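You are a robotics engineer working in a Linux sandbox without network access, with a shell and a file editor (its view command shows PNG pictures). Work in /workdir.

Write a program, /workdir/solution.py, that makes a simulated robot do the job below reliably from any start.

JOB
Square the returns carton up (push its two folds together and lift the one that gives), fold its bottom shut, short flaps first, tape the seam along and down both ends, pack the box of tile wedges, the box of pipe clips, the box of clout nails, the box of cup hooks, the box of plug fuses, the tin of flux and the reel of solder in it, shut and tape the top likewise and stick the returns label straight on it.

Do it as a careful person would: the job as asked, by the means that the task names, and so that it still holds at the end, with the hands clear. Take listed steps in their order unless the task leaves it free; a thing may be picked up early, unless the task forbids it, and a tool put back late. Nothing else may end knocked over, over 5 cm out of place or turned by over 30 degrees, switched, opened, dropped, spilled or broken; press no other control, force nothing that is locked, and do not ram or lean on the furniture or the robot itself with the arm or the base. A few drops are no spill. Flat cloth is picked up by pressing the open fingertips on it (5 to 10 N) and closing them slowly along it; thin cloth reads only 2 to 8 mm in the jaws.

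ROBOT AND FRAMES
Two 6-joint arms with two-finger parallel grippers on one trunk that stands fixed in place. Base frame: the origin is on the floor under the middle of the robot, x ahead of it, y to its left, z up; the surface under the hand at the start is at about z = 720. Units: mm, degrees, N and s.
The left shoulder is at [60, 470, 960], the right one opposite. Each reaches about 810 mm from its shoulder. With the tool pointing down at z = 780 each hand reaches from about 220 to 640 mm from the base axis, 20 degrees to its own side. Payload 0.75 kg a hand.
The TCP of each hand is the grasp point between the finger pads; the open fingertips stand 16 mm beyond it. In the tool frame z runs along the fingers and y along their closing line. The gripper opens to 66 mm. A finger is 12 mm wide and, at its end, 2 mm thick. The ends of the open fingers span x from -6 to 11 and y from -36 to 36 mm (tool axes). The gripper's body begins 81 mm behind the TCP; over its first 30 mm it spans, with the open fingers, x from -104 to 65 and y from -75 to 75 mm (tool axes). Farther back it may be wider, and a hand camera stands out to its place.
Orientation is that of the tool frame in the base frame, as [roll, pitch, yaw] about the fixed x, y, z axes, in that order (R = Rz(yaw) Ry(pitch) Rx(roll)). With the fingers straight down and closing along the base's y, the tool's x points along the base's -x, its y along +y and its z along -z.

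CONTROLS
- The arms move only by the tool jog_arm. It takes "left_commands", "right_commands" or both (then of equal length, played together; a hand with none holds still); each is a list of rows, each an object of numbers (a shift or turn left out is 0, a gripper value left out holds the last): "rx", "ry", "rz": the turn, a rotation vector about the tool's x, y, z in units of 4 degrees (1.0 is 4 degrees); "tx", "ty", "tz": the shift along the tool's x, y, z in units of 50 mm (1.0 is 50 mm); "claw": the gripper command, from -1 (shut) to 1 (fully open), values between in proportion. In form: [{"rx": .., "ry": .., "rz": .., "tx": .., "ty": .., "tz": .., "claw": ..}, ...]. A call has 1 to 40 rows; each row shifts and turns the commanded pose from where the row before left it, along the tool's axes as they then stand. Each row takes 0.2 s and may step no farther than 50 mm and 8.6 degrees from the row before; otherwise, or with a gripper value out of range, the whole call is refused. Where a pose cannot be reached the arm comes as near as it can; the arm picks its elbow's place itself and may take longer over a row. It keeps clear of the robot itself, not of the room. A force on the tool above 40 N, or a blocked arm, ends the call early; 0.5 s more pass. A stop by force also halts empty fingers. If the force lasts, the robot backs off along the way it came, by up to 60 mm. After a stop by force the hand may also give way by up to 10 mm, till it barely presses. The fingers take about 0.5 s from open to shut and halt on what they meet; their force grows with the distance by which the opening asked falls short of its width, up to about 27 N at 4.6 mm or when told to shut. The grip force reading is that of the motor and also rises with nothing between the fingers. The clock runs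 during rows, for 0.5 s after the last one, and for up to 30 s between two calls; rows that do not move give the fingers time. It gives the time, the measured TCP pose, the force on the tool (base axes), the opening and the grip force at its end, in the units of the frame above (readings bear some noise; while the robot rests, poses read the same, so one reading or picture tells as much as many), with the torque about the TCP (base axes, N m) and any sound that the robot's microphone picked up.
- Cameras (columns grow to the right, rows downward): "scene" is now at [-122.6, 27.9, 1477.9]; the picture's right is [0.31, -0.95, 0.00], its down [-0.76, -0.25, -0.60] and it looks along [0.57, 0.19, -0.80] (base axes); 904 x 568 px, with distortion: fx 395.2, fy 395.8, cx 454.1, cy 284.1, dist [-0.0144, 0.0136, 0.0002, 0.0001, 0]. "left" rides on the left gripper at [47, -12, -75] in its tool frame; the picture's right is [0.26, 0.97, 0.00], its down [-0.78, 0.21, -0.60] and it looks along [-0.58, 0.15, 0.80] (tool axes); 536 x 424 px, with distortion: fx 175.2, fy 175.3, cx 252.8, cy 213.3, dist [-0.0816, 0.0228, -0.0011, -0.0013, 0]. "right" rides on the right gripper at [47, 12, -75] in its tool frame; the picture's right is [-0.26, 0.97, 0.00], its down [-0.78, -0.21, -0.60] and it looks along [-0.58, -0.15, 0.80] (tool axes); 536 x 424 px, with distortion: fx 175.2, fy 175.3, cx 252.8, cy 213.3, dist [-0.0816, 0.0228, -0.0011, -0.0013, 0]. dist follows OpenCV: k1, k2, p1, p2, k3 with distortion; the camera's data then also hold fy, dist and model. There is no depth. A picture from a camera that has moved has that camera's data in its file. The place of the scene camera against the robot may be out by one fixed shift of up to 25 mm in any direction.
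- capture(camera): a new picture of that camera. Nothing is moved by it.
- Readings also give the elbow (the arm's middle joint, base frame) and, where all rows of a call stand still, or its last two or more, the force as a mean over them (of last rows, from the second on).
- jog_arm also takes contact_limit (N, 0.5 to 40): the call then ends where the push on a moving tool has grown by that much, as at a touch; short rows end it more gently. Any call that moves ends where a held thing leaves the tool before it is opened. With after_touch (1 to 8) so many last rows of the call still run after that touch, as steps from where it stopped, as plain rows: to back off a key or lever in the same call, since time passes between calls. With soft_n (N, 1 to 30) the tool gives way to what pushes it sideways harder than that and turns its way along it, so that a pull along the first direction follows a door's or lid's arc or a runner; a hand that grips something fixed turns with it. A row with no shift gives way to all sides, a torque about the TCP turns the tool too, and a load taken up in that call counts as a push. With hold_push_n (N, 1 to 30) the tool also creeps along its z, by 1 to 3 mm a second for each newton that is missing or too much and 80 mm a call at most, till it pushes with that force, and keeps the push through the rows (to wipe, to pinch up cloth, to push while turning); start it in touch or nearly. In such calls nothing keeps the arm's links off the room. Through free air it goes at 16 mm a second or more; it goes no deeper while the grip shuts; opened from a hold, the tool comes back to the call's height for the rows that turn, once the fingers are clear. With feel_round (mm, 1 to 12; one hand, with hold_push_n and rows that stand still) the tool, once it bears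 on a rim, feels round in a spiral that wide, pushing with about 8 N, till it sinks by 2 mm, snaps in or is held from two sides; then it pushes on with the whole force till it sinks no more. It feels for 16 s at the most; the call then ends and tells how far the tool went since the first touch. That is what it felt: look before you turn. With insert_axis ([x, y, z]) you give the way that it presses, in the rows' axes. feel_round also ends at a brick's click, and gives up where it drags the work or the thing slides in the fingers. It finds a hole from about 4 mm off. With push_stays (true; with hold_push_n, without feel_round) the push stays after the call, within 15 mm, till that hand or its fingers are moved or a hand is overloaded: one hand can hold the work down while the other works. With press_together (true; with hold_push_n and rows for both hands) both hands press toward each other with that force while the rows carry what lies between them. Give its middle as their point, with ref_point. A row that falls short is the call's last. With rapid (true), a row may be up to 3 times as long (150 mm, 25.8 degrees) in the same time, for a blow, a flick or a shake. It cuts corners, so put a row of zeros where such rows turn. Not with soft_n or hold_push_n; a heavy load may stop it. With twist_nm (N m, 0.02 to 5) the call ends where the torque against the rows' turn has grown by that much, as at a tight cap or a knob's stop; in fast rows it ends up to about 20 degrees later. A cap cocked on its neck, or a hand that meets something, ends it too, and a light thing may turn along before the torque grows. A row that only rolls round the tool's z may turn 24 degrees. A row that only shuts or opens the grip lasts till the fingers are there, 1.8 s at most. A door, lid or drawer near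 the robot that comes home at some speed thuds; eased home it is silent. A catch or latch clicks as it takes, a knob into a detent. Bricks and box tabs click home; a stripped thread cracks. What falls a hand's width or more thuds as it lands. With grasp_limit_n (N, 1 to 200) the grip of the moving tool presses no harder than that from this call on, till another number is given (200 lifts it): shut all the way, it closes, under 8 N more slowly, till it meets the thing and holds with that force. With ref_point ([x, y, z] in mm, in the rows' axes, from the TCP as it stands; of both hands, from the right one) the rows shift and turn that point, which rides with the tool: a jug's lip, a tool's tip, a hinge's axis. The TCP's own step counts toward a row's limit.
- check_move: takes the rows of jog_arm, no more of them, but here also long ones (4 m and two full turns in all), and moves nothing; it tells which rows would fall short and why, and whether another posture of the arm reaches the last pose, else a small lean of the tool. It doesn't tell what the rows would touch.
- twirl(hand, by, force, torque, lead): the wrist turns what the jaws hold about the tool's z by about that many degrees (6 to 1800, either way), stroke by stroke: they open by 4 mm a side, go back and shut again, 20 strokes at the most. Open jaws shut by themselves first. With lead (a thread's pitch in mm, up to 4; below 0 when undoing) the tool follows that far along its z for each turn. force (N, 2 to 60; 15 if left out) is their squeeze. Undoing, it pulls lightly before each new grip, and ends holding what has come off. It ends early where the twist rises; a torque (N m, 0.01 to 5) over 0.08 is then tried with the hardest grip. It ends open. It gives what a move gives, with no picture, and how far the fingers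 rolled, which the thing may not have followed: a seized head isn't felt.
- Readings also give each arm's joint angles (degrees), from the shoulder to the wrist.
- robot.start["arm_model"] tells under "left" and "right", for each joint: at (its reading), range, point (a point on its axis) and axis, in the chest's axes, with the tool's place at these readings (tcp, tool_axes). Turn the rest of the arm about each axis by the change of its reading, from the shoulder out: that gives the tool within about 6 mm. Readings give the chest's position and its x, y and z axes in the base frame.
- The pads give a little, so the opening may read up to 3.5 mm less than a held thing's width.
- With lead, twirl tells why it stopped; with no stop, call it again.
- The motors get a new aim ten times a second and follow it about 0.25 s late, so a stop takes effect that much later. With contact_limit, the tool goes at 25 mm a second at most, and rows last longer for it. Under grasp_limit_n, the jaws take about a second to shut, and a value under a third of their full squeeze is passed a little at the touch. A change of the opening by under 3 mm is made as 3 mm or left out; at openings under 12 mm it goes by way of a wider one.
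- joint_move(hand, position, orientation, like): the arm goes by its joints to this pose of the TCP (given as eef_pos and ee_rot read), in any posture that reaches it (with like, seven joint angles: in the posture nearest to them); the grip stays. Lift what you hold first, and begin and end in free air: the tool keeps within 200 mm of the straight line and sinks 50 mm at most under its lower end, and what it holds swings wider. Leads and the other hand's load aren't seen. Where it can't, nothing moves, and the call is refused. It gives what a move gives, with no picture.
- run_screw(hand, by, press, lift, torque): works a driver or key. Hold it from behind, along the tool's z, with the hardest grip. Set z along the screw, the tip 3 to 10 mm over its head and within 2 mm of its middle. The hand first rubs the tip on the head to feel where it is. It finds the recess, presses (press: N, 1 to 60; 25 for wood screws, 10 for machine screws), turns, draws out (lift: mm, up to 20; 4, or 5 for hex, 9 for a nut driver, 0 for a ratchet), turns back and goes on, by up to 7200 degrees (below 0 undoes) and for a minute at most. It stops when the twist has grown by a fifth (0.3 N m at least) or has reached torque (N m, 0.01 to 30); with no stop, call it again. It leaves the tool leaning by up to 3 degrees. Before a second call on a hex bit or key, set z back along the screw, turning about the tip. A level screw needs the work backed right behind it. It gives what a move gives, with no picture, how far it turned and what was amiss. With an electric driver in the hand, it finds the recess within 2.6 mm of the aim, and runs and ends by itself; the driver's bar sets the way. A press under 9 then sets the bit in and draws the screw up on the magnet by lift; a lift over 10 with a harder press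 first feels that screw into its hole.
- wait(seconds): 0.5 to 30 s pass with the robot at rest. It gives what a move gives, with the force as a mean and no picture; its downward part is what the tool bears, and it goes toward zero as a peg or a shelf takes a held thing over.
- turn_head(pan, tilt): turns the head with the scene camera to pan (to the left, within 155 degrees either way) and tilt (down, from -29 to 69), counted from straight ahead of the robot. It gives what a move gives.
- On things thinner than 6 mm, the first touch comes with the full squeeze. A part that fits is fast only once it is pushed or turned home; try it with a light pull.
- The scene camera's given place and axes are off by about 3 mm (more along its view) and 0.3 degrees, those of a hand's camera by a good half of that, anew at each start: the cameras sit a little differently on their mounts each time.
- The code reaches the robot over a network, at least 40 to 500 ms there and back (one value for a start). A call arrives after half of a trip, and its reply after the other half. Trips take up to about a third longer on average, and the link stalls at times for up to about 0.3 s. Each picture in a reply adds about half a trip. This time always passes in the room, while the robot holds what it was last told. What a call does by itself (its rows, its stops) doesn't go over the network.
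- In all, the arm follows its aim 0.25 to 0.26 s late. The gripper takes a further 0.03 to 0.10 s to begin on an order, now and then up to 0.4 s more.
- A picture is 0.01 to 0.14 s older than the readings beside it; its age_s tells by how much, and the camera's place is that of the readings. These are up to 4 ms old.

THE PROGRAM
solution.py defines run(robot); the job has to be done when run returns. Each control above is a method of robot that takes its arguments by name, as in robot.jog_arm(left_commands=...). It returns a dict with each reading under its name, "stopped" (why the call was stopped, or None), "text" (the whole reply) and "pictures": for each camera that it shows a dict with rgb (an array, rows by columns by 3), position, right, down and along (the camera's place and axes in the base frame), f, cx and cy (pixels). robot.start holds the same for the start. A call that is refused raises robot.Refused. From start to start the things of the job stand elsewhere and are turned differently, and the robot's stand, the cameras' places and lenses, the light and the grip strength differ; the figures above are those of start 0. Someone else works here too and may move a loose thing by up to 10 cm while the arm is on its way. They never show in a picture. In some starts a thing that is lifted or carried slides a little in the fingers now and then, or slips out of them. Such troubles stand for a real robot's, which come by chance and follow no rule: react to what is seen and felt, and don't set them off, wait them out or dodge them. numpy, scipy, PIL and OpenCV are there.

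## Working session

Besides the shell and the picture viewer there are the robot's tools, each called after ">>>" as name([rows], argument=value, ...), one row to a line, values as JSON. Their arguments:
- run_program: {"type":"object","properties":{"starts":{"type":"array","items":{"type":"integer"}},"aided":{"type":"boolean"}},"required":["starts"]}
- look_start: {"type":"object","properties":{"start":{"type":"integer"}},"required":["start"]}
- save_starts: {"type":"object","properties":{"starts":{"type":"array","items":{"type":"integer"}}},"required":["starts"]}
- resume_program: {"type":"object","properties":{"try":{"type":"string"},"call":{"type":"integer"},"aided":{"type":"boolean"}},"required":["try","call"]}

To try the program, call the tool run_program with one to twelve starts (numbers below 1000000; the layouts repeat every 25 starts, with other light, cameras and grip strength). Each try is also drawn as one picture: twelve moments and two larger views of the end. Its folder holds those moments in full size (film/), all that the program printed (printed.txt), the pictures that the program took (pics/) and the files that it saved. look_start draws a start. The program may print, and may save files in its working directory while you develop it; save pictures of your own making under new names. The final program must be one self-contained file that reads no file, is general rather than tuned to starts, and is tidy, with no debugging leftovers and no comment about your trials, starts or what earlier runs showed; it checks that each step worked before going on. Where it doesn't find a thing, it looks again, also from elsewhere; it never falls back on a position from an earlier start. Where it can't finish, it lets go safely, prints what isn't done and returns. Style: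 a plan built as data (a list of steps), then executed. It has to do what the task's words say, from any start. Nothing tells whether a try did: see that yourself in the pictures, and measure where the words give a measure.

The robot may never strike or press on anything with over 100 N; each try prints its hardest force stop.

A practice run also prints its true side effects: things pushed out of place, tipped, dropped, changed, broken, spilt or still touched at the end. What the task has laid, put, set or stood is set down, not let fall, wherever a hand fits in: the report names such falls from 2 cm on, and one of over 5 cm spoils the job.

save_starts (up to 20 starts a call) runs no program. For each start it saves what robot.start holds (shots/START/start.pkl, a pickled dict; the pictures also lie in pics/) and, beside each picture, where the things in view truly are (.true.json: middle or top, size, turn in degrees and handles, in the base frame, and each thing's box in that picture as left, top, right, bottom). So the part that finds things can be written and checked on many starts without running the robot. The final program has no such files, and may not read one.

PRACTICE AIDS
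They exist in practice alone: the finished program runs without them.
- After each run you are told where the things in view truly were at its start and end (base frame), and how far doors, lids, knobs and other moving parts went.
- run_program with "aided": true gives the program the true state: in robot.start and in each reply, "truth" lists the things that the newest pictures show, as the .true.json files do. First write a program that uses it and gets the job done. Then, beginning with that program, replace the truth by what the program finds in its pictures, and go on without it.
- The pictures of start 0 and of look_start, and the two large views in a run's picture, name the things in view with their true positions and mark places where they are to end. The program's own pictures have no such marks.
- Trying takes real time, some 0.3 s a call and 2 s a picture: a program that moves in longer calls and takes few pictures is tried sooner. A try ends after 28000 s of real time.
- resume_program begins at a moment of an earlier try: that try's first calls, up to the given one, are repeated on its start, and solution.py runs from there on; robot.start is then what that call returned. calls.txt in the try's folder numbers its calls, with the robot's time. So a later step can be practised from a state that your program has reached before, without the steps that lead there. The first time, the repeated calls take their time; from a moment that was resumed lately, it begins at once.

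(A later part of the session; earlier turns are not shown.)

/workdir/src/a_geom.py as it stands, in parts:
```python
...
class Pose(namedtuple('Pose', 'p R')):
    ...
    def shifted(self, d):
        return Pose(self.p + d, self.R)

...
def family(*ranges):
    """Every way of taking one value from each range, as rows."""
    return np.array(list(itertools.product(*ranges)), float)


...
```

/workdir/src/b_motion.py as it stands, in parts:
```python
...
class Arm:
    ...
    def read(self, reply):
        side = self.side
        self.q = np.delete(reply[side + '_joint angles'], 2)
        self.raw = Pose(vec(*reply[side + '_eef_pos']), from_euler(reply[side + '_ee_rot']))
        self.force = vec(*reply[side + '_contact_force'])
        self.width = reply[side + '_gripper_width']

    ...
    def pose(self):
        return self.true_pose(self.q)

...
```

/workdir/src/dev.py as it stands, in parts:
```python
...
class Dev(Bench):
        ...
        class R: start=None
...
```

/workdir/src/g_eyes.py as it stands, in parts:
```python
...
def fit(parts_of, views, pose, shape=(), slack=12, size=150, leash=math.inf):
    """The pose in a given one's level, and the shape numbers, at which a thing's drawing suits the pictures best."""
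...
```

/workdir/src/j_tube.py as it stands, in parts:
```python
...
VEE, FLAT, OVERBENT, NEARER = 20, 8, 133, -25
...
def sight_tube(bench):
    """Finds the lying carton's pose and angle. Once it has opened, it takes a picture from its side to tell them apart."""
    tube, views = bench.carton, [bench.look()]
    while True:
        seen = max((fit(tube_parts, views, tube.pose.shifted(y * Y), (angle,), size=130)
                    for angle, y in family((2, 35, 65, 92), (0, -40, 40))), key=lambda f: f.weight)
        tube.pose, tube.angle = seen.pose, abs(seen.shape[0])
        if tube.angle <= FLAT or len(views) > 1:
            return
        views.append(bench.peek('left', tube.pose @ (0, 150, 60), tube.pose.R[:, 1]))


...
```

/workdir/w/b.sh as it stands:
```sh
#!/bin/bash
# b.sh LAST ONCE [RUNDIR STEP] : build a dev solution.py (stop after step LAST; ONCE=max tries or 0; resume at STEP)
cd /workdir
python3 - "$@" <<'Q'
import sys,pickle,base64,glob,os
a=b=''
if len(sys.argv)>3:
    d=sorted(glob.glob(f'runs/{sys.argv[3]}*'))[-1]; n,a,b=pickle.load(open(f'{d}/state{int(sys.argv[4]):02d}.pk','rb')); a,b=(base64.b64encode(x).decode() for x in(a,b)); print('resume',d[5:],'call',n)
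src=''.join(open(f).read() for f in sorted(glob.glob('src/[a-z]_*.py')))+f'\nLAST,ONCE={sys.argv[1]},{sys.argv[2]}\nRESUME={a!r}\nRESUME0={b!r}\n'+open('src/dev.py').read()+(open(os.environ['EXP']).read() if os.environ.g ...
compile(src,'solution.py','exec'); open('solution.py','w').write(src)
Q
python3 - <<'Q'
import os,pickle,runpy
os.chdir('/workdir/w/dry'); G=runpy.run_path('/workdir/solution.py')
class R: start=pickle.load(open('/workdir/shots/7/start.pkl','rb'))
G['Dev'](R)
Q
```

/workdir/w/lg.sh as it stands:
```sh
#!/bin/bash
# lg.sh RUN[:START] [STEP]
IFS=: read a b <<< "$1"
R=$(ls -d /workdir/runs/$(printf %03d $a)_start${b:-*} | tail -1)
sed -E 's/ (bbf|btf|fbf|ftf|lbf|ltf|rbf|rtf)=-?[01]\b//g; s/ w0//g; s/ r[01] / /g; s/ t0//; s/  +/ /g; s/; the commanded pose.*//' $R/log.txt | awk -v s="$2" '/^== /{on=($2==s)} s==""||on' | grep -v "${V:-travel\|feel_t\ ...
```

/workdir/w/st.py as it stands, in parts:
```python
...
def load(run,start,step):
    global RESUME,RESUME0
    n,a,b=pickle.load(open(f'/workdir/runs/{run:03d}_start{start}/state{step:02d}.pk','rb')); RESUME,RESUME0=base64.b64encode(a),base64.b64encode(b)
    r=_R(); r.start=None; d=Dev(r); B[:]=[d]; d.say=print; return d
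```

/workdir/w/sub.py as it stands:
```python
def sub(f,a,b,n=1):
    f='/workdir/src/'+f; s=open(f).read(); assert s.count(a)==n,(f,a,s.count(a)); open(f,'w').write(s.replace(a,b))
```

```bash
cd /workdir; python3 - <<'Q'
exec(open('/workdir/w/sub.py').read())
sub('j_tube.py',"""        seen = max((fit(tube_parts, views, tube.pose.shifted(y * Y), (angle,), size=130)
                    for angle, y in family((2, 35, 65, 92), (0, -40, 40))), key=lambda f: f.weight)""",
"""        seen = max((fit(tube_parts, views, tube.pose.shifted(y * Y), (angle,), size=130)
                    for angle, y in family((2, 35, 65, 92), (0, -40, 40))), key=lambda f: (abs(f.shape[0]) < OVERBENT, f.weight))""")
Q
EXP=x/e60.py w/b.sh 7 0
```

```text
(no output)
```

>>> run_program(starts=[140,146,149,137,138,142], aided=true)

```text
start 140: the program ran to its end; ended at 789 s after 259 calls; force stops 0; side effects: none; picture: runs/098_start140/film.png
truly, at the start (base frame, mm): box of tile wedges middle [451.0, 180.0, 738.0], turned -92.0 degrees; returns carton inside top [375.0, -99.0, 808.0], turned -83.0 degrees; box of pipe clips middle [295.0, 149.0, 737.0], turned 84.0 degrees; box of clout nails middle [360.0, 250.0, 736.0], turned -52.0 degrees; box of cup hooks middle [540.0, 240.0, 734.0], turned -95.0 degrees; box of plug fuses middle [493.0, 84.0, 731.0], turned -50.0 degrees; tin of flux middle [600.0, 119.0, 737.0], turned 157.0 degrees; reel of solder middle [648.0, -125.0, 734.0], turned 95.0 degrees; returns label middle [666.0, -359.0, 795.0], turned -75.0 degrees; returns carton left bottom flap middle [326.0, -69.0, 729.0], turned to 0.0 degrees (shut 90.0, open 0.0); returns carton front bottom flap middle [326.0, -104.0, 722.0], turned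 to 0.0 degrees (shut 90.0, open 0.0); returns carton left wall middle [415.0, -59.0, 729.0], turned to 2.0 degrees (shut 90.0, open 0.0); returns carton back bottom flap middle [346.0, -273.0, 732.0], turned to 0.0 degrees (shut 90.0, open 0.0); returns carton back wall middle [439.0, -262.0, 732.0], turned to 178.0 degrees (shut 90.0, open 0.0); returns carton left top flap middle [504.0, -48.0, 729.0], turned to 0.0 degrees (shut 90.0, open 0.0); returns carton front top flap middle [512.0, -83.0, 722.0], turned to 0.0 degrees (shut 90.0, open 0.0)
truly, at the end (base frame, mm): returns carton middle [428.0, 78.0, 772.0], turned -26.0 degrees; box of tile wedges middle [451.0, 180.0, 738.0], turned -92.0 degrees; returns carton inside top [390.0, 0.0, 728.0], turned -26.0 degrees; box of pipe clips middle [633.0, 263.0, 737.0], turned 160.0 degrees; box of clout nails middle [360.0, 250.0, 736.0], turned -52.0 degrees; box of cup hooks middle [540.0, 240.0, 734.0], turned -95.0 degrees; box of plug fuses middle [297.0, 206.0, 731.0], turned -49.0 degrees; tin of flux middle [600.0, 119.0, 737.0], turned 157.0 degrees; reel of solder middle [648.0, -125.0, 734.0], turned 95.0 degrees; returns label middle [666.0, -359.0, 795.0], turned -75.0 degrees; red tape gun middle [481.0, -549.0, 749.0], turned 2.0 degrees; returns carton back top flap middle [358.0, -79.0, 867.0], turned to 0.8 degrees (shut 90.0, open 0.0); returns carton front top flap middle [428.0, 78.0, 866.0], turned to 0.6 degrees (shut 90.0, open 0.0)
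truly, parts that move: returns carton left bottom flap turns from 90 (shut) to 0 (open) degrees: 0 at the start, 0 to 144.1 on the way, 89.9 at the end; returns carton front bottom flap turns from 90 (shut) to 0 (open) degrees: 0 at the start, -1.5 to 90.3 on the way, 90.2 at the end; returns carton left wall turns from 90 (shut) to 0 (open) degrees: 2 at the start, 2 to 135 on the way, 88.2 at the end; returns carton back bottom flap turns from 90 (shut) to 0 (open) degrees: 0 at the start, -4.7 to 90.3 on the way, 89.7 at the end; returns carton back wall turns from 90 (shut) to 0 (open) degrees: 178 at the start, 45 to 178 on the way, 91.8 at the end; returns carton left top flap turns from 90 (shut) to 0 (open) degrees: 0 at the start, 0 to 0 on the way, -0 at the end; returns carton front top flap turns from 90 (shut) to 0 (open) degrees: 0 at the start, -0.1 to 0.7 on the way, 0.6 at the end; returns carton back top flap turns from 90 (shut) to 0 (open) degrees: 0 at the start, 0 to 2 on the way, 0.8 at the end
done

start 146: the program ran to its end; ended at 589 s after 246 calls; force stops 0; side effects: none; picture: runs/098_start146/film.png
truly, at the start (base frame, mm): box of tile wedges middle [490.0, 319.0, 738.0], turned 22.0 degrees; returns carton inside top [263.0, -15.0, 808.0], turned -81.0 degrees; box of pipe clips middle [307.0, 271.0, 737.0], turned -166.0 degrees; box of clout nails middle [350.0, 359.0, 736.0], turned -95.0 degrees; box of cup hooks middle [274.0, 368.0, 734.0], turned -71.0 degrees; box of plug fuses middle [610.0, 153.0, 731.0], turned 16.0 degrees; tin of flux middle [597.0, 298.0, 737.0], turned -162.0 degrees; reel of solder middle [485.0, 209.0, 734.0], turned 25.0 degrees; returns label middle [711.0,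 -259.0, 795.0], turned -77.0 degrees; returns carton front top flap middle [400.0, 7.0, 722.0], turned to 0.0 degrees (shut 90.0, open 0.0); returns carton left wall middle [301.0, 27.0, 729.0], turned to 2.0 degrees (shut 90.0, open 0.0); returns carton left top flap middle [390.0, 41.0, 729.0], turned to 0.0 degrees (shut 90.0, open 0.0); returns carton back wall middle [334.0, -176.0, 732.0], turned to 178.0 degrees (shut 90.0, open 0.0); returns carton back top flap middle [427.0, -160.0, 732.0], turned to 0.0 degrees (shut 90.0, open 0.0); returns carton front bottom flap middle [214.0, -23.0, 722.0], turned to 0.0 degrees (shut 90.0, open 0.0); returns carton left bottom flap middle [212.0, 12.0, 729.0], turned to 0.0 degrees (shut 90.0, open 0.0)
truly, at the end (base frame, mm): returns carton middle [532.0, -33.0, 856.0], turned 173.0 degrees; box of tile wedges middle [490.0, 319.0, 738.0], turned 22.0 degrees; returns carton inside top [521.0, -119.0, 901.0], turned 173.0 degrees; box of pipe clips middle [307.0, 271.0, 737.0], turned -166.0 degrees; box of clout nails middle [350.0, 359.0, 736.0], turned -95.0 degrees; box of cup hooks middle [274.0, 368.0, 734.0], turned -71.0 degrees; box of plug fuses middle [610.0, 153.0, 731.0], turned 16.0 degrees; tin of flux middle [597.0, 298.0, 737.0], turned -162.0 degrees; reel of solder middle [412.0, 267.0, 734.0], turned 30.0 degrees; returns label middle [711.0, -259.0, 795.0], turned -77.0 degrees; red tape gun middle [478.0, -354.0, 749.0], turned -17.0 degrees; returns carton back bottom flap middle [509.0, -171.0, 935.0], turned to 50.3 degrees (shut 90.0, open 0.0); returns carton back wall middle [505.0, -204.0, 856.0], turned to 91.8 degrees (shut 90.0, open 0.0); returns carton right bottom flap middle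 [441.0, -110.0, 902.0], turned to 91.1 degrees (shut 90.0, open 0.0); returns carton right wall middle [398.0, -103.0, 856.0], turned to 88.2 degrees (shut 90.0, open 0.0); returns carton back top flap middle [505.0, -204.0, 763.0], turned to 0.5 degrees (shut 90.0, open 0.0)
truly, parts that move: returns carton front top flap turns from 90 (shut) to 0 (open) degrees: 0 at the start, -0.1 to 0 on the way, -0.1 at the end; returns carton left wall turns from 90 (shut) to 0 (open) degrees: 2 at the start, 2 to 135 on the way, 92.1 at the end; returns carton left top flap turns from 90 (shut) to 0 (open) degrees: 0 at the start, 0 to 0 on the way, 0 at the end; returns carton back wall turns from 90 (shut) to 0 (open) degrees: 178 at the start, 45 to 178 on the way, 91.8 at the end; returns carton back top flap turns from 90 (shut) to 0 (open) degrees: 0 at the start, -0.7 to 2 on the way, 0.5 at the end; returns carton front bottom flap turns from 90 (shut) to 0 (open) degrees: 0 at the start, -1.5 to 90.3 on the way, 53.4 at the end; returns carton left bottom flap turns from 90 (shut) to 0 (open) degrees: 0 at the start, 0 to 147.7 on the way, 89.9 at the end; returns carton back bottom flap turns from 90 (shut) to 0 (open) degrees: 0 at the start, -4.2 to 90.3 on the way, 50.3 at the end
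tape the bottom: the tape does not cover the seam
tape the bottom: the left hand cannot reach [535. -19. 828.]
tape the bottom: the left hand cannot reach [535. -19. 828.]
tape the bottom: the left hand cannot reach [535. -19. 828.]
tape the bottom: the left hand cannot reach [536. -19. 828.]
FAILED at 6

start 149: the program ran to its end; ended at 363 s after 148 calls; force stops 2, the hardest at 40 N; side effects: none; picture: runs/098_start149/film.png
truly, at the start (base frame, mm): returns carton middle [370.0, -33.0, 722.0], turned -103.0 degrees; box of tile wedges middle [571.0, 1.0, 738.0], turned 155.0 degrees; returns carton inside top [327.0, -23.0, 808.0], turned -103.0 degrees; box of pipe clips middle [235.0, 214.0, 737.0], turned -99.0 degrees; box of clout nails middle [431.0, 156.0, 736.0], turned 48.0 degrees; box of cup hooks middle [240.0, 308.0, 734.0], turned -21.0 degrees; box of plug fuses middle [569.0, 111.0, 731.0], turned -104.0 degrees; tin of flux middle [587.0, 187.0, 737.0], turned 177.0 degrees; reel of solder middle [549.0, 264.0, 734.0], turned 111.0 degrees; returns label middle [548.0, -317.0, 795.0], turned -58.0 degrees; returns carton left wall middle [378.0, 1.0, 729.0], turned to 2.0 degrees (shut 90.0, open 0.0); returns carton front bottom flap middle [279.0, -13.0, 722.0], turned to 0.0 degrees (shut 90.0, open 0.0); returns carton left bottom flap middle [290.0, 21.0, 729.0], turned to 0.0 degrees (shut 90.0, open 0.0); returns carton back wall middle [334.0, -199.0, 732.0], turned to 178.0 degrees (shut 90.0, open 0.0); returns carton front top flap middle [462.0, -53.0, 722.0], turned to 0.0 degrees (shut 90.0, open 0.0); returns carton left top flap middle [466.0, -18.0, 729.0], turned to 0.0 degrees (shut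 90.0, open 0.0)
truly, at the end (base frame, mm): returns carton middle [374.0, -98.0, 722.0], turned -106.0 degrees; box of tile wedges middle [439.0, 312.0, 738.0], turned 158.0 degrees; returns carton inside top [331.0, -86.0, 808.0], turned -106.0 degrees; box of pipe clips middle [356.0, 278.0, 737.0], turned -34.0 degrees; box of clout nails middle [368.0, 140.0, 736.0], turned 51.0 degrees; box of cup hooks middle [240.0, 308.0, 734.0], turned -21.0 degrees; box of plug fuses middle [569.0, 111.0, 731.0], turned -104.0 degrees; tin of flux middle [587.0, 187.0, 737.0], turned 177.0 degrees; reel of solder middle [549.0, 264.0, 734.0], turned 111.0 degrees; returns label middle [548.0, -317.0, 795.0], turned -58.0 degrees; red tape gun middle [350.0, -501.0, 749.0], turned 2.0 degrees; returns carton back wall middle [327.0, -261.0, 732.0], turned to 178.0 degrees (shut 90.0, open 0.0); returns carton back top flap middle [417.0, -287.0, 732.0], turned to 0.0 degrees (shut 90.0, open 0.0); returns carton right bottom flap middle [231.0, -270.0, 725.0], turned to -0.0 degrees (shut 90.0, open 0.0); returns carton back bottom flap middle [237.0, -235.0, 732.0], turned to 0.0 degrees (shut 90.0, open 0.0); label feeder middle [570.0, -303.0, 757.0], turned -58.0 degrees
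truly, parts that move: returns carton left wall turns from 90 (shut) to 0 (open) degrees: 2 at the start, 2 to 2 on the way, 2 at the end; returns carton front bottom flap turns from 90 (shut) to 0 (open) degrees: 0 at the start, 0 to 0 on the way, 0 at the end; returns carton left bottom flap turns from 90 (shut) to 0 (open) degrees: 0 at the start, 0 to 0 on the way, 0 at the end; returns carton back wall turns from 90 (shut) to 0 (open) degrees: 178 at the start, 178 to 178 on the way, 178 at the end; returns carton front top flap turns from 90 (shut) to 0 (open) degrees: 0 at the start, 0 to 0.1 on the way, 0.1 at the end; returns carton left top flap turns from 90 (shut) to 0 (open) degrees: 0 at the start, 0 to 0 on the way, 0 at the end; returns carton back top flap turns from 90 (shut) to 0 (open) degrees: 0 at the start, 0 to 0 on the way, 0 at the end; returns carton back bottom flap turns from 90 (shut) to 0 (open) degrees: 0 at the start, 0 to 0 on the way, 0 at the end
clear the working room: stopped in row 9 (right hand): the arm was blocked; the commanded pose is now the measured one
clear the working room: stopped in row 5 (right hand): the arm was blocked; the commanded pose is now the measured one
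clear the working room: stopped in row 5 (right hand): the force on the tool passed its limit at 40 N (the readings are from after the stop); the commanded pose is now the measured one
clear the working room: there is no room to open the carton
clear the working room: there is no room to open the carton
clear the working room: there is no room to open the carton
clear the working room: there is no room to open the carton
clear the working room: there is no room to open the carton
clear the working room: there is no room to open the carton
clear the working room: there is no room to open the carton
FAILED at 1

start 137: the program ran to its end; ended at 639 s after 252 calls; force stops 0; side effects: none; picture: runs/098_start137/film.png
truly, at the start (base frame, mm): returns carton middle [422.0, 46.0, 722.0], turned -93.0 degrees; box of tile wedges middle [459.0, 268.0, 738.0], turned -73.0 degrees; returns carton inside top [377.0, 49.0, 808.0], turned -93.0 degrees; box of pipe clips middle [554.0, 226.0, 737.0], turned -12.0 degrees; box of clout nails middle [416.0, 372.0, 736.0], turned -121.0 degrees; box of cup hooks middle [324.0, 243.0, 734.0], turned 69.0 degrees; box of plug fuses middle [665.0, 193.0, 731.0], turned 44.0 degrees; tin of flux middle [569.0, 326.0, 737.0], turned -125.0 degrees; reel of solder middle [660.0, 293.0, 734.0], turned 88.0 degrees; returns label middle [693.0, -279.0, 795.0], turned -55.0 degrees; returns carton back bottom flap middle [318.0, -118.0, 732.0], turned to 0.0 degrees (shut 90.0, open 0.0); returns carton front bottom flap middle [328.0, 52.0, 722.0], turned to 0.0 degrees (shut 90.0, open 0.0); returns carton back wall middle [412.0, -124.0, 732.0], turned to 178.0 degrees (shut 90.0, open 0.0); returns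 carton left bottom flap middle [334.0, 86.0, 729.0], turned to 0.0 degrees (shut 90.0, open 0.0); returns carton left wall middle [424.0, 81.0, 729.0], turned to 2.0 degrees (shut 90.0, open 0.0); returns carton back top flap middle [505.0, -129.0, 732.0], turned to 0.0 degrees (shut 90.0, open 0.0)
truly, at the end (base frame, mm): returns carton middle [428.0, 87.0, 772.0], turned -27.0 degrees; box of tile wedges middle [459.0, 268.0, 738.0], turned -73.0 degrees; returns carton inside top [388.0, 10.0, 728.0], turned -27.0 degrees; box of pipe clips middle [316.0, 380.0, 737.0], turned -20.0 degrees; box of clout nails middle [416.0, 372.0, 736.0], turned -121.0 degrees; box of cup hooks middle [351.0, 274.0, 734.0], turned 146.0 degrees; box of plug fuses middle [665.0, 193.0, 731.0], turned 44.0 degrees; tin of flux middle [569.0, 326.0, 737.0], turned -125.0 degrees; reel of solder middle [660.0, 293.0, 734.0], turned 88.0 degrees; returns label middle [693.0, -279.0, 795.0], turned -55.0 degrees; red tape gun middle [451.0, -345.0, 749.0], turned -11.0 degrees; returns carton front top flap middle [428.0, 87.0, 866.0], turned to 0.2 degrees (shut 90.0, open 0.0); returns carton back top flap middle [355.0, -70.0, 867.0], turned to 0.7 degrees (shut 90.0, open 0.0); returns carton left top flap middle [283.0, 64.0, 863.0], turned to 0.0 degrees (shut 90.0, open 0.0)
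truly, parts that move: returns carton back bottom flap turns from 90 (shut) to 0 (open) degrees: 0 at the start, -2.5 to 90.3 on the way, 89.8 at the end; returns carton front bottom flap turns from 90 (shut) to 0 (open) degrees: 0 at the start, -1.5 to 90.4 on the way, 90.2 at the end; returns carton back wall turns from 90 (shut) to 0 (open) degrees: 178 at the start, 45 to 178 on the way, 92.3 at the end; returns carton left bottom flap turns from 90 (shut) to 0 (open) degrees: 0 at the start, 0 to 147.1 on the way, 90 at the end; returns carton left wall turns from 90 (shut) to 0 (open) degrees: 2 at the start, 2 to 135 on the way, 87.8 at the end; returns carton back top flap turns from 90 (shut) to 0 (open) degrees: 0 at the start, 0 to 1.8 on the way, 0.7 at the end; returns carton left top flap turns from 90 (shut) to 0 (open) degrees: 0 at the start, 0 to 0 on the way, 0 at the end; returns carton front top flap turns from 90 (shut) to 0 (open) degrees: 0 at the start, 0 to 0.3 on the way, 0.2 at the end
done

start 138: the program ran to its end; ended at 604 s after 239 calls; force stops 0; side effects: none; picture: runs/098_start138/film.png
truly, at the start (base frame, mm): returns carton middle [420.0, -94.0, 722.0], turned -105.0 degrees; box of tile wedges middle [274.0, 129.0, 738.0], turned 123.0 degrees; returns carton inside top [377.0, -82.0, 808.0], turned -105.0 degrees; box of pipe clips middle [385.0, 271.0, 737.0], turned -141.0 degrees; box of clout nails middle [612.0, 283.0, 736.0], turned -97.0 degrees; box of cup hooks middle [255.0, 258.0, 734.0], turned 52.0 degrees; box of plug fuses middle [516.0, 266.0, 731.0], turned 97.0 degrees; tin of flux middle [373.0, 170.0, 737.0], turned 97.0 degrees; reel of solder middle [620.0, -99.0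, 734.0], turned -152.0 degrees; returns label middle [621.0, -388.0, 795.0], turned -91.0 degrees; returns carton back wall middle [376.0, -258.0, 732.0], turned to 178.0 degrees (shut 90.0, open 0.0); returns carton left wall middle [429.0, -60.0, 729.0], turned to 2.0 degrees (shut 90.0, open 0.0); returns carton front bottom flap middle [329.0, -69.0, 722.0], turned to 0.0 degrees (shut 90.0, open 0.0); returns carton back bottom flap middle [285.0, -233.0, 732.0], turned to 0.0 degrees (shut 90.0, open 0.0); returns carton left bottom flap middle [342.0, -36.0, 729.0], turned to 0.0 degrees (shut 90.0, open 0.0); returns carton front top flap middle [511.0, -118.0, 722.0], turned to 0.0 degrees (shut 90.0, open 0.0)
truly, at the end (base frame, mm): returns carton middle [372.0, 59.0, 772.0], turned -21.0 degrees; box of tile wedges middle [511.0, 165.0, 738.0], turned 146.0 degrees; returns carton inside top [341.0, -22.0, 728.0], turned -21.0 degrees; box of pipe clips middle [385.0, 271.0, 737.0], turned -141.0 degrees; box of clout nails middle [612.0, 283.0, 736.0], turned -97.0 degrees; box of cup hooks middle [255.0, 258.0, 734.0], turned 52.0 degrees; box of plug fuses middle [516.0, 266.0, 731.0], turned 97.0 degrees; tin of flux middle [373.0, 170.0, 737.0], turned 97.0 degrees; reel of solder middle [620.0, -99.0, 734.0], turned -152.0 degrees; returns label middle [621.0, -388.0, 795.0], turned -91.0 degrees; red tape gun middle [482.0, -544.0, 749.0], turned -4.0 degrees; returns carton back top flap middle [317.0, -105.0, 867.0], turned to 0.5 degrees (shut 90.0, open 0.0)
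truly, parts that move: returns carton back wall turns from 90 (shut) to 0 (open) degrees: 178 at the start, 45 to 178 on the way, 92.2 at the end; returns carton left wall turns from 90 (shut) to 0 (open) degrees: 2 at the start, 2 to 135 on the way, 87.8 at the end; returns carton front bottom flap turns from 90 (shut) to 0 (open) degrees: 0 at the start, -1.5 to 90.4 on the way, 90.2 at the end; returns carton back bottom flap turns from 90 (shut) to 0 (open) degrees: 0 at the start, -6.7 to 90.4 on the way, 89.9 at the end; returns carton left bottom flap turns from 90 (shut) to 0 (open) degrees: 0 at the start, 0 to 142.2 on the way, 89.9 at the end; returns carton front top flap turns from 90 (shut) to 0 (open) degrees: 0 at the start, -0.1 to 0.5 on the way, 0.4 at the end; returns carton back top flap turns from 90 (shut) to 0 (open) degrees: 0 at the start, -0.2 to 1.8 on the way, 0.5 at the end; returns carton left top flap turns from 90 (shut) to 0 (open) degrees: 0 at the start, 0 to 0 on the way, 0 at the end
done

start 142: the program ran to its end; ended at 617 s after 238 calls; force stops 0; side effects: none; picture: runs/098_start142/film.png
truly, at the start (base frame, mm): returns carton middle [393.0, 6.0, 722.0], turned -85.0 degrees; box of tile wedges middle [541.0, 310.0, 738.0], turned 14.0 degrees; returns carton inside top [349.0, 2.0, 808.0], turned -85.0 degrees; box of pipe clips middle [304.0, 206.0, 737.0], turned 12.0 degrees; box of clout nails middle [447.0, 200.0, 736.0], turned -147.0 degrees; box of cup hooks middle [313.0, 322.0, 734.0], turned 59.0 degrees; box of plug fuses middle [615.0, 91.0, 731.0], turned -62.0 degrees; tin of flux middle [546.0, 208.0, 737.0], turned 135.0 degrees; reel of solder middle [663.0, 191.0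, 734.0], turned -93.0 degrees; returns label middle [654.0, -297.0, 795.0], turned -85.0 degrees; returns carton front bottom flap middle [300.0, -2.0, 722.0], turned to 0.0 degrees (shut 90.0, open 0.0); returns carton left bottom flap middle [300.0, 33.0, 729.0], turned to 0.0 degrees (shut 90.0, open 0.0); returns carton back bottom flap middle [314.0, -172.0, 732.0], turned to 0.0 degrees (shut 90.0, open 0.0); returns carton left wall middle [390.0, 41.0, 729.0], turned to 2.0 degrees (shut 90.0, open 0.0); returns carton back wall middle [407.0, -164.0, 732.0], turned to 178.0 degrees (shut 90.0, open 0.0); returns carton left top flap middle [480.0, 48.0, 729.0], turned to 0.0 degrees (shut 90.0, open 0.0)
truly, at the end (base frame, mm): returns carton middle [397.0, 76.0, 772.0], turned -24.0 degrees; box of tile wedges middle [541.0, 310.0, 738.0], turned 14.0 degrees; returns carton inside top [362.0, -3.0, 728.0], turned -24.0 degrees; box of pipe clips middle [304.0, 206.0, 737.0], turned 12.0 degrees; box of clout nails middle [416.0, 258.0, 736.0], turned 150.0 degrees; box of cup hooks middle [313.0, 322.0, 734.0], turned 59.0 degrees; box of plug fuses middle [615.0, 91.0, 731.0], turned -62.0 degrees; tin of flux middle [546.0, 208.0, 737.0], turned 135.0 degrees; reel of solder middle [663.0, 191.0, 734.0], turned -93.0 degrees; returns label middle [654.0, -297.0, 795.0], turned -85.0 degrees; red tape gun middle [556.0, -480.0, 749.0], turned 8.0 degrees; returns carton back top flap middle [333.0, -85.0, 867.0], turned to 0.2 degrees (shut 90.0, open 0.0); returns carton front top flap middle [397.0, 76.0, 866.0], turned to 1.1 degrees (shut 90.0, open 0.0)
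truly, parts that move: returns carton front bottom flap turns from 90 (shut) to 0 (open) degrees: 0 at the start, -1.5 to 90.4 on the way, 90.2 at the end; returns carton left bottom flap turns from 90 (shut) to 0 (open) degrees: 0 at the start, 0 to 144.8 on the way, 89.9 at the end; returns carton back bottom flap turns from 90 (shut) to 0 (open) degrees: 0 at the start, -5.9 to 90.3 on the way, 89.9 at the end; returns carton left wall turns from 90 (shut) to 0 (open) degrees: 2 at the start, 2 to 135 on the way, 87.8 at the end; returns carton back wall turns from 90 (shut) to 0 (open) degrees: 178 at the start, 45 to 178 on the way, 92.3 at the end; returns carton left top flap turns from 90 (shut) to 0 (open) degrees: 0 at the start, 0 to 0 on the way, -0 at the end; returns carton front top flap turns from 90 (shut) to 0 (open) degrees: 0 at the start, -0.8 to 1.3 on the way, 1.1 at the end; returns carton back top flap turns from 90 (shut) to 0 (open) degrees: 0 at the start, -1.2 to 1.7 on the way, 0.2 at the end
done
```

```bash
cd /workdir; for s in 140 146 138; do echo "## $s"; w/lg.sh 98:$s 6 | grep -E "PROBE|heard|hand sees|cover" | sed -E 's/^[0-9]+ (tape|seek) R.*w2[0-9] //; s/ PROBE//' | awk '/^heard/{printf "   <%s>",$0; next}{printf "\n%s",$0}' | cut -c1-150 | head -34; echo; done
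```

```text
## 140

 hand sees tape gun q0.45 375,-568,1 -> 377,-568,1 err -9,-1,0
 hand sees tape gun q0.59 377,-568,1 -> 382,-567,2 err -4,0,1
 lifted true -400,431,-91 model -400,435,-94 goal -402,432,-94 | handle 13,1,-2 rot 0,-1,1 | carton -10,-4 F -1,1,-7 w21.8
 first true -159,-4,-52 model -160,-3,-51 goal -161,0,-56 | handle 2,6,-5 rot 0,0,0 | carton -10,-4 F 4,3,-5 w21.8
 far true -134,-1,-64 model -125,-3,-60 goal -136,0,-56 | handle 2,4,-5 rot 0,-1,4 | carton -10,-4 F -10,-5,-4 w22.1
 far true -135,-3,-64 model -119,-3,-60 goal -128,0,-56 | handle 2,1,-5 rot 0,0,6 | carton -10,-4 F -10,-4,-4 w22.8
 far true -135,-5,-66 model -109,-4,-60 goal -120,0,-56 | handle 2,-1,-5 rot 0,0,9 | carton -10,-4 F -9,-6,-4 w23.5
 far true -136,-4,-65 model -105,-2,-59 goal -112,0,-56 | handle 3,-2,-4 rot 0,1,10 | carton -8,-4 F -10,-6,-5 w23.5
 up1 true -137,-4,-39 model -97,-1,-36 goal -107,0,-30 | handle 4,-2,-4 rot 0,1,11 | carton -2,-4 F -8,-4,-5 w23.8   <heard:rip>
 up2 true -135,-3,-21 model -95,-3,-18 goal -107,0,-15 | handle 3,-2,-4 rot 0,0,10 | carton -1,-4 F -5,-1,-7 w23.8
 up3 true -135,-4,-11 model -94,-4,-7 goal -107,0,-5 | handle 4,-1,-4 rot 0,0,10 | carton 0,-4 F -4,0,-7 w23.8
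 up4 true -134,-2,-5 model -103,1,-5 goal -107,1,0 | handle 3,-1,-3 rot 0,1,9 | carton -7,-4 F -7,-5,-3 w23.5
 up5 true -129,-2,5 model -102,1,4 goal -105,1,6 | handle 2,-1,-4 rot 0,1,9 | carton -10,-4 F -2,0,-4 w23.5
 up6 true -120,-5,11 model -97,-2,10 goal -101,1,10 | handle 3,-1,-4 rot 0,1,8 | carton -10,-4 F -4,-2,-3 w23.5   <heard:snap, rip>
 up7 true -90,-7,12 model -80,-3,12 goal -96,1,12 | handle 5,3,-2 rot 0,2,4 | carton -10,-4 F -3,-4,0 w22.1   <heard:rip, rip, rip>
 holding true -71,-11,12 model -56,-2,4 goal -66,0,12 | handle 9,1,-1 rot -1,3,5 | carton -10,-4 F -1,-1,-1 w22.4   <heard:rip, rip, rip, rip, rip>
 last top true 109,-8,13 model 125,0,4 goal 114,0,12 | handle 8,1,0 rot 0,3,6 | carton -9,-3 F -1,0,2 w22.4
 over30 true 138,-6,3 model 147,-2,-2 goal 130,0,12 | handle 9,3,-1 rot 0,2,3 | carton -9,-3 F -1,3,-5 w21.8
 over31 true 154,-8,12 model 163,-4,5 goal 148,0,10 | handle 10,1,0 rot 0,2,4 | carton -9,-3 F -2,3,-4 w21.8
 over32 true 153,-6,-5 model 162,-2,-11 goal 150,0,-5 | handle 10,0,0 rot 0,1,3 | carton -9,-3 F 0,0,-3 w21.8
 over33 true 138,-6,-15 model 146,-2,-21 goal 140,0,-15 | handle 10,0,0 rot 0,2,3 | carton -9,-3 F 1,0,-2 w21.8   <heard:rip>
 over34 true 137,0,-21 model 140,-3,-21 goal 137,0,-20 | handle 10,1,-1 rot 0,0,1 | carton -10,-3 F 7,0,-1 w22.4
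 near true 137,0,-21 model 140,-3,-21 goal 137,0,-20 | handle 10,1,-1 rot 0,0,1 | carton -10,-3 F 7,0,-1 w22.4
 near true 138,-1,-23 model 139,-3,-22 goal 140,0,-20 | handle 9,0,-1 rot 0,0,1 | carton -10,-2 F 5,1,-2 w22.1
 down1 true 137,1,-31 model 140,-2,-30 goal 140,0,-32 | handle 11,1,-1 rot 0,0,1 | carton -10,-3 F 8,-1,0 w22.1   <heard:rip>
 down2 true 138,4,-57 model 139,0,-56 goal 140,0,-56 | handle 9,1,-1 rot 0,-1,1 | carton -10,-3 F 7,-2,-2 w22.1
 down3 true 140,4,-60 model 140,0,-56 goal 140,0,-56 | handle 9,2,-1 rot 0,-1,1 | carton -10,-2 F 5,-4,-6 w22.1
 down4 true 137,4,-58 model 140,-2,-56 goal 140,0,-56 | handle 8,2,-2 rot 0,-1,2 | carton -10,-4 F 7,-4,-6 w22.1   <heard:snap>
 down5 true 141,3,-58 model 142,0,-55 goal 142,0,-56 | handle 8,4,-1 rot 0,0,1 | carton -10,-3 F 5,-5,-4 w22.1
 down6 true 145,3,-58 model 143,1,-55 goal 144,0,-56 | handle 7,4,-1 rot 0,0,0 | carton -10,-3 F 7,-3,-2 w22.1
 cover 1.00

## 146

 hand sees tape gun q0.54 369,-352,-12 -> 369,-353,-11 err -4,-6,1
 hand sees tape gun q0.60 369,-353,-11 -> 386,-355,-12 err 13,-8,0
 lifted true -328,281,-101 model -327,280,-103 goal -330,283,-98 | handle 5,8,-2 rot 0,-1,0 | carton -2,-7 F -1,-1,-6 w22.0
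 first true -161,3,-55 model -162,-2,-52 goal -161,0,-56 | handle 4,2,-9 rot 0,-2,-1 | carton -2,-7 F 5,5,-4 w22.0
 far true -133,1,-65 model -120,-6,-59 goal -136,0,-56 | handle 5,-3,-9 rot 0,-2,4 | carton -2,-7 F -9,-6,-4 w22.4
 far true -133,-2,-66 model -111,-7,-57 goal -128,0,-56 | handle 6,-4,-8 rot 0,-1,7 | carton -2,-7 F -9,-6,-4 w22.4
 far true -134,1,-67 model -108,-4,-57 goal -120,0,-56 | handle 6,-4,-7 rot 0,-1,8 | carton -2,-7 F -9,-6,-4 w22.8
 far true -132,1,-67 model -105,-3,-57 goal -112,0,-56 | handle 7,-5,-7 rot 0,-1,8 | carton -2,-7 F -10,-5,-4 w23.2
 up1 true -130,5,-40 model -94,-3,-34 goal -106,0,-30 | handle 7,-6,-8 rot 0,-2,10 | carton -2,-7 F -9,-5,-4 w23.9
 up2 true -132,3,-22 model -95,-4,-17 goal -106,0,-15 | handle 6,-6,-8 rot 0,-2,11 | carton -2,-7 F -5,-1,-8 w23.9
 up3 true -130,2,-11 model -93,-5,-6 goal -106,0,-5 | handle 6,-6,-8 rot 0,-2,10 | carton -2,-7 F -4,-1,-8 w23.9
 up4 true -133,5,-7 model -104,0,-3 goal -106,0,0 | handle 6,-4,-8 rot 0,-1,8 | carton -2,-7 F -8,-5,-3 w23.2
 up5 true -131,4,1 model -103,0,4 goal -105,0,6 | handle 6,-5,-7 rot 0,-1,8 | carton -2,-7 F -3,-2,-6 w22.8
 up6 true -126,3,7 model -99,-2,10 goal -101,0,10 | handle 6,-4,-7 rot 0,-1,8 | carton -2,-7 F -4,-3,-3 w22.8
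 up7 true -118,9,10 model -92,1,13 goal -95,0,12 | handle 6,-3,-8 rot 0,-2,8 | carton -2,-7 F -7,-5,0 w22.8
 holding true -82,8,13 model -56,0,0 goal -66,0,12 | handle 6,-3,-5 rot 0,-1,8 | carton -2,-7 F -2,3,0 w22.4
 last top true 102,16,14 model 127,1,-1 goal 114,0,12 | handle 5,-3,-4 rot 1,-3,8 | carton -2,-7 F -1,-2,1 w22.4
 over30 true 123,14,17 model 144,0,2 goal 130,0,12 | handle 5,-2,-3 rot 0,-3,7 | carton -2,-7 F -2,3,-2 w22.4
 over31 true 165,19,-2 model 165,-2,5 goal 148,0,10 | handle 7,6,-4 rot 1,-5,-2 | carton -1,-6 F -2,5,-4 w21.7
 over32 true 164,21,-19 model 163,0,-12 goal 150,0,-5 | handle 7,6,-4 rot 1,-5,-3 | carton -1,-6 F 1,-1,-2 w21.7
 over33 true 146,19,-29 model 145,0,-22 goal 140,0,-15 | handle 6,6,-3 rot 1,-4,-3 | carton -1,-6 F 1,-1,-3 w21.7
 over34 true 137,24,-39 model 127,1,-22 goal 137,0,-20 | handle 8,7,-4 rot 1,-6,-6 | carton -1,-6 F 4,-1,-1 w22.0
 near true 137,24,-39 model 127,1,-22 goal 137,0,-20 | handle 8,7,-4 rot 1,-6,-6 | carton -1,-6 F 4,-1,-1 w22.0
 near true 133,27,-43 model 123,3,-24 goal 129,0,-20 | handle 9,9,-4 rot 1,-6,-7 | carton -1,-6 F 7,-5,-5 w22.4
 near true 133,27,-43 model 120,1,-22 goal 124,0,-20 | handle 9,9,-4 rot 1,-6,-8 | carton -1,-6 F 7,-4,-5 w22.8
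 down1 true 134,33,-57 model 117,2,-35 goal 124,0,-32 | handle 8,9,-6 rot 1,-8,-9 | carton -1,-6 F 4,-1,-1 w23.2
 down2 true 134,38,-80 model 114,3,-59 goal 124,0,-56 | handle 8,9,-6 rot 2,-9,-9 | carton -1,-6 F 4,-1,-2 w23.2
 down3 true 144,41,-73 model 119,0,-54 goal 124,0,-56 | handle 8,9,-8 rot 2,-12,-9 | carton -1,-6 F 6,-4,-6 w23.2
 down4 true 161,39,-69 model 124,-1,-56 goal 124,0,-56 | handle 7,9,-11 rot 3,-15,-10 | carton -6,-1 F 7,-4,-6 w23.2
 down5 true 171,31,-67 model 128,2,-59 goal 126,0,-56 | handle 6,8,-11 rot 3,-15,-9 | carton -10,3 F 6,-1,-6 w23.2
 down6 true 184,17,-63 model 130,0,-57 goal 128,0,-56 | handle 6,9,-12 rot 3,-16,-10 | carton -16,2 F 7,2,-6 w23.2
 cover 0.35
!! tape the bottom: the tape does not cover the seam

## 138

 hand sees tape gun q0.56 384,-556,-4 -> 385,-557,-4 err 2,-3,0
 hand sees tape gun q0.46 385,-557,-4 -> 394,-556,-3 err 11,-2,1
 lifted true -407,436,-95 model -408,435,-96 goal -409,434,-95 | handle 0,4,-2 rot 0,-1,0 | carton 1,-2 F -3,1,-6 w21.7
 first true -156,-1,-53 model -158,-3,-53 goal -161,0,-56 | handle 0,-3,-3 rot 0,-1,0 | carton 1,-2 F 4,4,-5 w21.7
 far true -134,0,-60 model -128,-1,-58 goal -136,0,-56 | handle 0,-4,-3 rot 0,0,2 | carton 1,-2 F -10,-5,-4 w22.0
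 far true -134,1,-60 model -124,-1,-58 goal -130,0,-56 | handle 1,-6,-3 rot 0,0,4 | carton 1,-2 F -10,-5,-4 w22.0
 far true -134,0,-60 model -122,-1,-57 goal -125,0,-56 | handle 1,-6,-3 rot 0,0,4 | carton 1,-2 F -10,-5,-4 w22.0   <heard:rip>
 up1 true -136,-1,-36 model -119,-1,-33 goal -125,0,-30 | handle 1,-7,-3 rot 0,0,4 | carton 6,-2 F -11,-4,-4 w22.0   <heard:rip>
 up2 true -135,-2,-19 model -116,-4,-17 goal -125,0,-15 | handle 1,-6,-4 rot 0,-1,4 | carton 7,-2 F -6,-2,-7 w22.0
 up3 true -134,-2,-8 model -116,-4,-6 goal -125,0,-5 | handle 1,-7,-3 rot 0,-1,4 | carton 7,-2 F -5,-1,-8 w22.0
 up4 true -133,0,-2 model -121,-1,0 goal -125,0,0 | handle 1,-7,-3 rot 0,0,4 | carton 1,-2 F -7,-5,-3 w22.0
 up5 true -128,2,4 model -118,-1,5 goal -124,0,6 | handle 0,-7,-3 rot 0,-1,4 | carton 1,-2 F -3,-2,-6 w22.0
 up6 true -111,-11,12 model -106,-7,13 goal -119,0,10 | handle 1,-6,-2 rot 0,1,2 | carton 1,-2 F -5,-6,-1 w22.0
 up7 true -102,-8,12 model -98,-5,13 goal -113,0,12 | handle 1,-5,-1 rot 0,1,2 | carton 1,-2 F -4,-4,1 w22.0   <heard:snap, rip, rip, rip>
 holding true -72,-3,12 model -60,0,4 goal -66,0,12 | handle 0,-6,-1 rot 0,1,5 | carton 1,-1 F 0,3,2 w22.0   <heard:rip, rip, rip, rip, rip>
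 last top true 109,-2,12 model 121,1,5 goal 114,0,12 | handle 0,-7,-1 rot 0,1,5 | carton 1,-1 F -1,-1,4 w22.0
 over30 true 141,-1,1 model 145,1,-3 goal 130,0,12 | handle 0,-4,0 rot 0,1,2 | carton 1,-1 F -2,4,-4 w21.7
 over31 true 157,-3,10 model 161,-2,5 goal 148,0,10 | handle -1,-4,-1 rot 0,0,2 | carton 1,-1 F -2,3,-4 w21.7
 over32 true 156,-3,-8 model 160,-1,-11 goal 150,0,-5 | handle 0,-4,0 rot 0,1,2 | carton 1,-1 F 0,-1,-2 w21.7
 over33 true 139,-2,-18 model 144,-1,-22 goal 140,0,-15 | handle 0,-4,0 rot 0,0,2 | carton 1,-1 F 2,1,-3 w21.7   <heard:rip>
 over34 true 139,-3,-20 model 140,0,-22 goal 137,0,-20 | handle -1,-4,-1 rot 0,1,2 | carton 0,-1 F 7,0,0 w22.0
 near true 139,-3,-20 model 140,0,-22 goal 137,0,-20 | handle -1,-4,-1 rot 0,1,2 | carton 0,-1 F 7,0,0 w22.0   <heard:rip>
 near true 139,-1,-20 model 140,1,-23 goal 140,0,-20 | handle -1,-3,0 rot 0,0,2 | carton -1,0 F 5,3,-2 w21.7
 down1 true 139,-2,-29 model 139,1,-32 goal 140,0,-32 | handle -1,-3,-1 rot 0,0,2 | carton -2,0 F 8,0,0 w21.7   <heard:rip>
 down2 true 138,-1,-54 model 139,1,-57 goal 140,0,-56 | handle 0,-4,-2 rot 0,-1,2 | carton -2,0 F 7,-2,-2 w21.7
 down3 true 139,-1,-56 model 138,1,-58 goal 140,0,-56 | handle -1,-4,-2 rot 0,-1,1 | carton -2,0 F 6,-5,-6 w21.7
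 down4 true 138,0,-55 model 139,0,-56 goal 140,0,-56 | handle 0,-4,-2 rot 0,-1,2 | carton -1,-1 F 5,-3,-6 w21.7   <heard:snap>
 down5 true 142,1,-57 model 141,1,-56 goal 142,0,-56 | handle 1,-4,-2 rot 0,-1,1 | carton -1,-1 F 6,-4,-4 w21.7
 down6 true 145,0,-55 model 139,1,-53 goal 144,0,-56 | handle 0,-1,-2 rot 0,-1,-1 | carton -1,-1 F 6,-2,-3 w22.0
 cover 1.00
```

```bash
cd /workdir; python3 - <<'Q'
import pickle,glob,re
for s in (135,137,138,140,141,142,143,146,147,148,149):
    L=open(f'/workdir/runs/097_start{s}/log.txt').read()
    o=[]
    for n in re.findall(r'take_gun R.*w2\d.*\n\s+\[(\d+)s\]',L):
        r=pickle.load(open(f'/workdir/runs/097_start{s}/c{int(n):03d}_scene.pkl','rb'))['read']; o.append((r['right_grasp_force'],r['right_gripper_width']))
    print(s,o)
Q
for s in 137 142; do echo "## $s"; w/lg.sh 98:$s 6 | grep -E "PROBE|heard|cover" | sed -E 's/^[0-9]+ (tape|seek) R.*w2[0-9] //; s/ PROBE//' | awk '/^heard/{printf "   <%s>",$0; next}{printf "\n%s",$0}' | cut -c1-150 | sed -n '2,17p;22,25p'; echo; done
```

```text
135 [(33.1, 21.7), (32.5, 21.7)]
137 [(19.8, 21.8), (20.0, 21.8)]
138 [(32.3, 21.7), (33.3, 21.7)]
140 [(25.6, 21.8), (25.8, 21.8)]
141 [(32.7, 21.8)]
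142 [(32.9, 21.8)]
143 [(32.7, 21.8), (32.5, 21.8)]
146 [(21.2, 22.0), (21.4, 22.0)]
147 [(32.9, 21.8), (32.7, 21.8), (33.3, 21.8)]
148 [(33.3, 21.8), (33.4, 21.8)]
149 [(24.9, 21.8), (25.0, 21.8)]
## 137
 lifted true -321,243,-99 model -319,245,-98 goal -320,246,-95 | handle 3,2,-1 rot 0,0,-1 | carton -4,-2 F 1,-1,-6 w21.8
 first true -161,-1,-54 model -161,1,-55 goal -161,0,-56 | handle 0,4,-2 rot 0,0,0 | carton -4,-2 F 5,4,-5 w21.8
 far true -135,-5,-62 model -122,-4,-60 goal -136,0,-56 | handle 0,-1,-3 rot 0,0,4 | carton -4,-2 F -9,-5,-4 w22.4
 far true -133,-6,-63 model -114,-5,-59 goal -128,0,-56 | handle 1,-2,-1 rot 0,0,6 | carton -4,-2 F -8,-5,-3 w23.0
 far true -136,-7,-64 model -105,-5,-59 goal -120,0,-56 | handle 1,-4,-1 rot 0,1,9 | carton -4,-2 F -9,-6,-4 w23.6
 far true -135,-7,-64 model -103,-3,-58 goal -112,0,-56 | handle 2,-5,-1 rot 0,1,10 | carton -3,-2 F -9,-6,-4 w23.8
 up1 true -135,-4,-38 model -93,-2,-36 goal -104,1,-30 | handle 2,-5,-2 rot 0,0,10 | carton 3,-1 F -8,-6,-4 w24.0
 up2 true -136,-5,-20 model -91,-2,-19 goal -104,1,-15 | handle 2,-5,-1 rot 0,1,11 | carton 4,-2 F -4,-1,-7 w24.0
 up3 true -135,-3,-11 model -90,-2,-8 goal -104,1,-5 | handle 2,-5,-1 rot 0,0,11 | carton 5,-2 F -4,-1,-7 w24.0
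 up4 true -135,-2,-3 model -100,-1,-3 goal -105,1,0 | handle 3,-4,-2 rot 0,0,10 | carton -1,-2 F -7,-4,-3 w23.6
 up5 true -135,-2,0 model -100,1,1 goal -103,1,6 | handle 4,-4,-1 rot 0,1,10 | carton -1,-2 F -3,-2,-7 w23.6
 up6 true -127,-2,7 model -97,0,7 goal -99,1,10 | handle 3,-4,-1 rot 0,0,9 | carton -4,-2 F -4,-2,-5 w23.6   <heard:rip>
 up7 true -99,-11,12 model -77,-6,11 goal -93,1,12 | handle 2,-1,0 rot 0,1,6 | carton -4,-2 F -4,-5,-1 w22.6   <heard:rip, rip, rip>
 holding true -79,-9,12 model -59,0,1 goal -66,0,12 | handle 6,-3,2 rot -1,3,7 | carton -4,-2 F 1,3,0 w22.6   <heard:rip, rip, rip, rip>
 last top true 106,-7,12 model 129,0,0 goal 114,0,12 | handle 6,-3,2 rot -1,3,8 | carton -4,-1 F -1,1,-1 w22.8
 over30 true 135,-8,5 model 148,-1,-1 goal 130,0,12 | handle 8,0,2 rot -1,3,4 | carton -4,-1 F -3,3,-5 w22.2
 near true 138,-6,-9 model 146,-6,-15 goal 137,0,-20 | handle 7,0,1 rot 0,0,3 | carton -4,-1 F 11,-1,2 w22.0
 near true 138,-6,-9 model 145,-3,-15 goal 145,0,-20 | handle 7,0,0 rot 0,0,3 | carton -5,1 F 5,2,0 w21.8
 down1 true 139,-6,-11 model 143,-5,-15 goal 145,0,-32 | handle 7,0,0 rot 0,-1,2 | carton -6,2 F 10,-2,5 w21.8   <heard:rip>
 down2 true 141,6,-57 model 140,0,-55 goal 145,0,-56 | handle 6,1,-1 rot 0,-2,0 | carton -6,2 F 8,-2,-2 w22.0

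## 142
 lifted true -463,324,-94 model -464,329,-98 goal -468,328,-95 | handle 1,0,-3 rot 0,-2,0 | carton 1,6 F -2,0,-6 w21.8
 first true -154,-2,-53 model -156,-3,-53 goal -161,0,-56 | handle 0,-1,0 rot 0,-1,-1 | carton 1,6 F 4,5,-5 w21.8
 far true -134,-1,-60 model -127,-1,-58 goal -136,0,-56 | handle 0,-3,1 rot 0,-1,2 | carton 1,6 F -9,-4,-4 w22.0
 far true -133,-2,-61 model -122,-1,-57 goal -129,0,-56 | handle 2,-5,1 rot 0,-1,4 | carton 1,6 F -10,-5,-4 w22.1
 far true -136,-1,-61 model -119,-1,-58 goal -123,0,-56 | handle 1,-6,2 rot 0,-1,5 | carton 1,6 F -10,-5,-3 w22.2
 far true -135,-4,-62 model -114,-2,-57 goal -120,0,-56 | handle 2,-7,2 rot 0,0,7 | carton 1,6 F -9,-5,-4 w22.6   <heard:rip>
 up1 true -133,0,-37 model -111,0,-34 goal -115,0,-30 | handle 3,-7,2 rot 0,-1,7 | carton 1,6 F -10,-5,-4 w22.7
 up2 true -134,-1,-23 model -111,-1,-20 goal -115,0,-15 | handle 2,-8,2 rot 0,-1,7 | carton 1,6 F -6,-1,-7 w22.7   <heard:rip>
 up3 true -133,-3,-12 model -111,-1,-10 goal -115,0,-5 | handle 1,-7,2 rot 0,0,7 | carton 1,6 F -7,0,-7 w22.7
 up4 true -135,-2,-4 model -110,-1,-4 goal -115,0,-1 | handle 2,-7,3 rot 0,0,7 | carton 1,6 F -7,-6,-3 w22.8
 up5 true -131,-3,2 model -109,0,1 goal -113,0,5 | handle 0,-8,2 rot 0,0,7 | carton 1,6 F -3,0,-5 w22.8
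 up6 true -125,-4,10 model -102,-3,10 goal -109,0,10 | handle 1,-7,2 rot 0,-1,7 | carton 1,6 F -4,-2,-4 w22.8
 up7 true -102,-9,12 model -85,-6,11 goal -103,0,11 | handle 2,-5,3 rot 0,0,5 | carton 1,6 F -4,-4,0 w22.2   <heard:rip, rip, rip>
 holding true -73,-4,12 model -58,-1,5 goal -66,0,12 | handle 1,-4,4 rot 0,1,5 | carton 1,6 F -1,0,0 w22.1   <heard:rip, rip, rip, rip, rip>
 last top true 112,-7,11 model 125,-1,2 goal 114,0,12 | handle 0,-4,5 rot 0,1,5 | carton 1,6 F -1,1,1 w22.1
 over30 true 140,-1,1 model 149,-1,-4 goal 130,0,12 | handle 2,-1,6 rot 0,1,2 | carton 1,3 F -1,3,-4 w21.8
 near true 139,-3,-19 model 138,-1,-22 goal 137,0,-20 | handle 0,0,5 rot 0,0,1 | carton -4,4 F 7,0,-2 w21.8
 near true 139,-3,-19 model 138,-1,-22 goal 138,0,-20 | handle 0,0,5 rot 0,0,1 | carton -4,4 F 5,2,-2 w21.8   <heard:rip>
 down1 true 137,-3,-25 model 138,-2,-31 goal 138,0,-32 | handle 0,0,5 rot 0,0,2 | carton -4,3 F 8,1,0 w21.8   <heard:rip>
 down2 true 138,-4,-50 model 138,-2,-54 goal 138,0,-56 | handle 0,0,5 rot 0,0,1 | carton -4,3 F 8,-1,-2 w21.8
```

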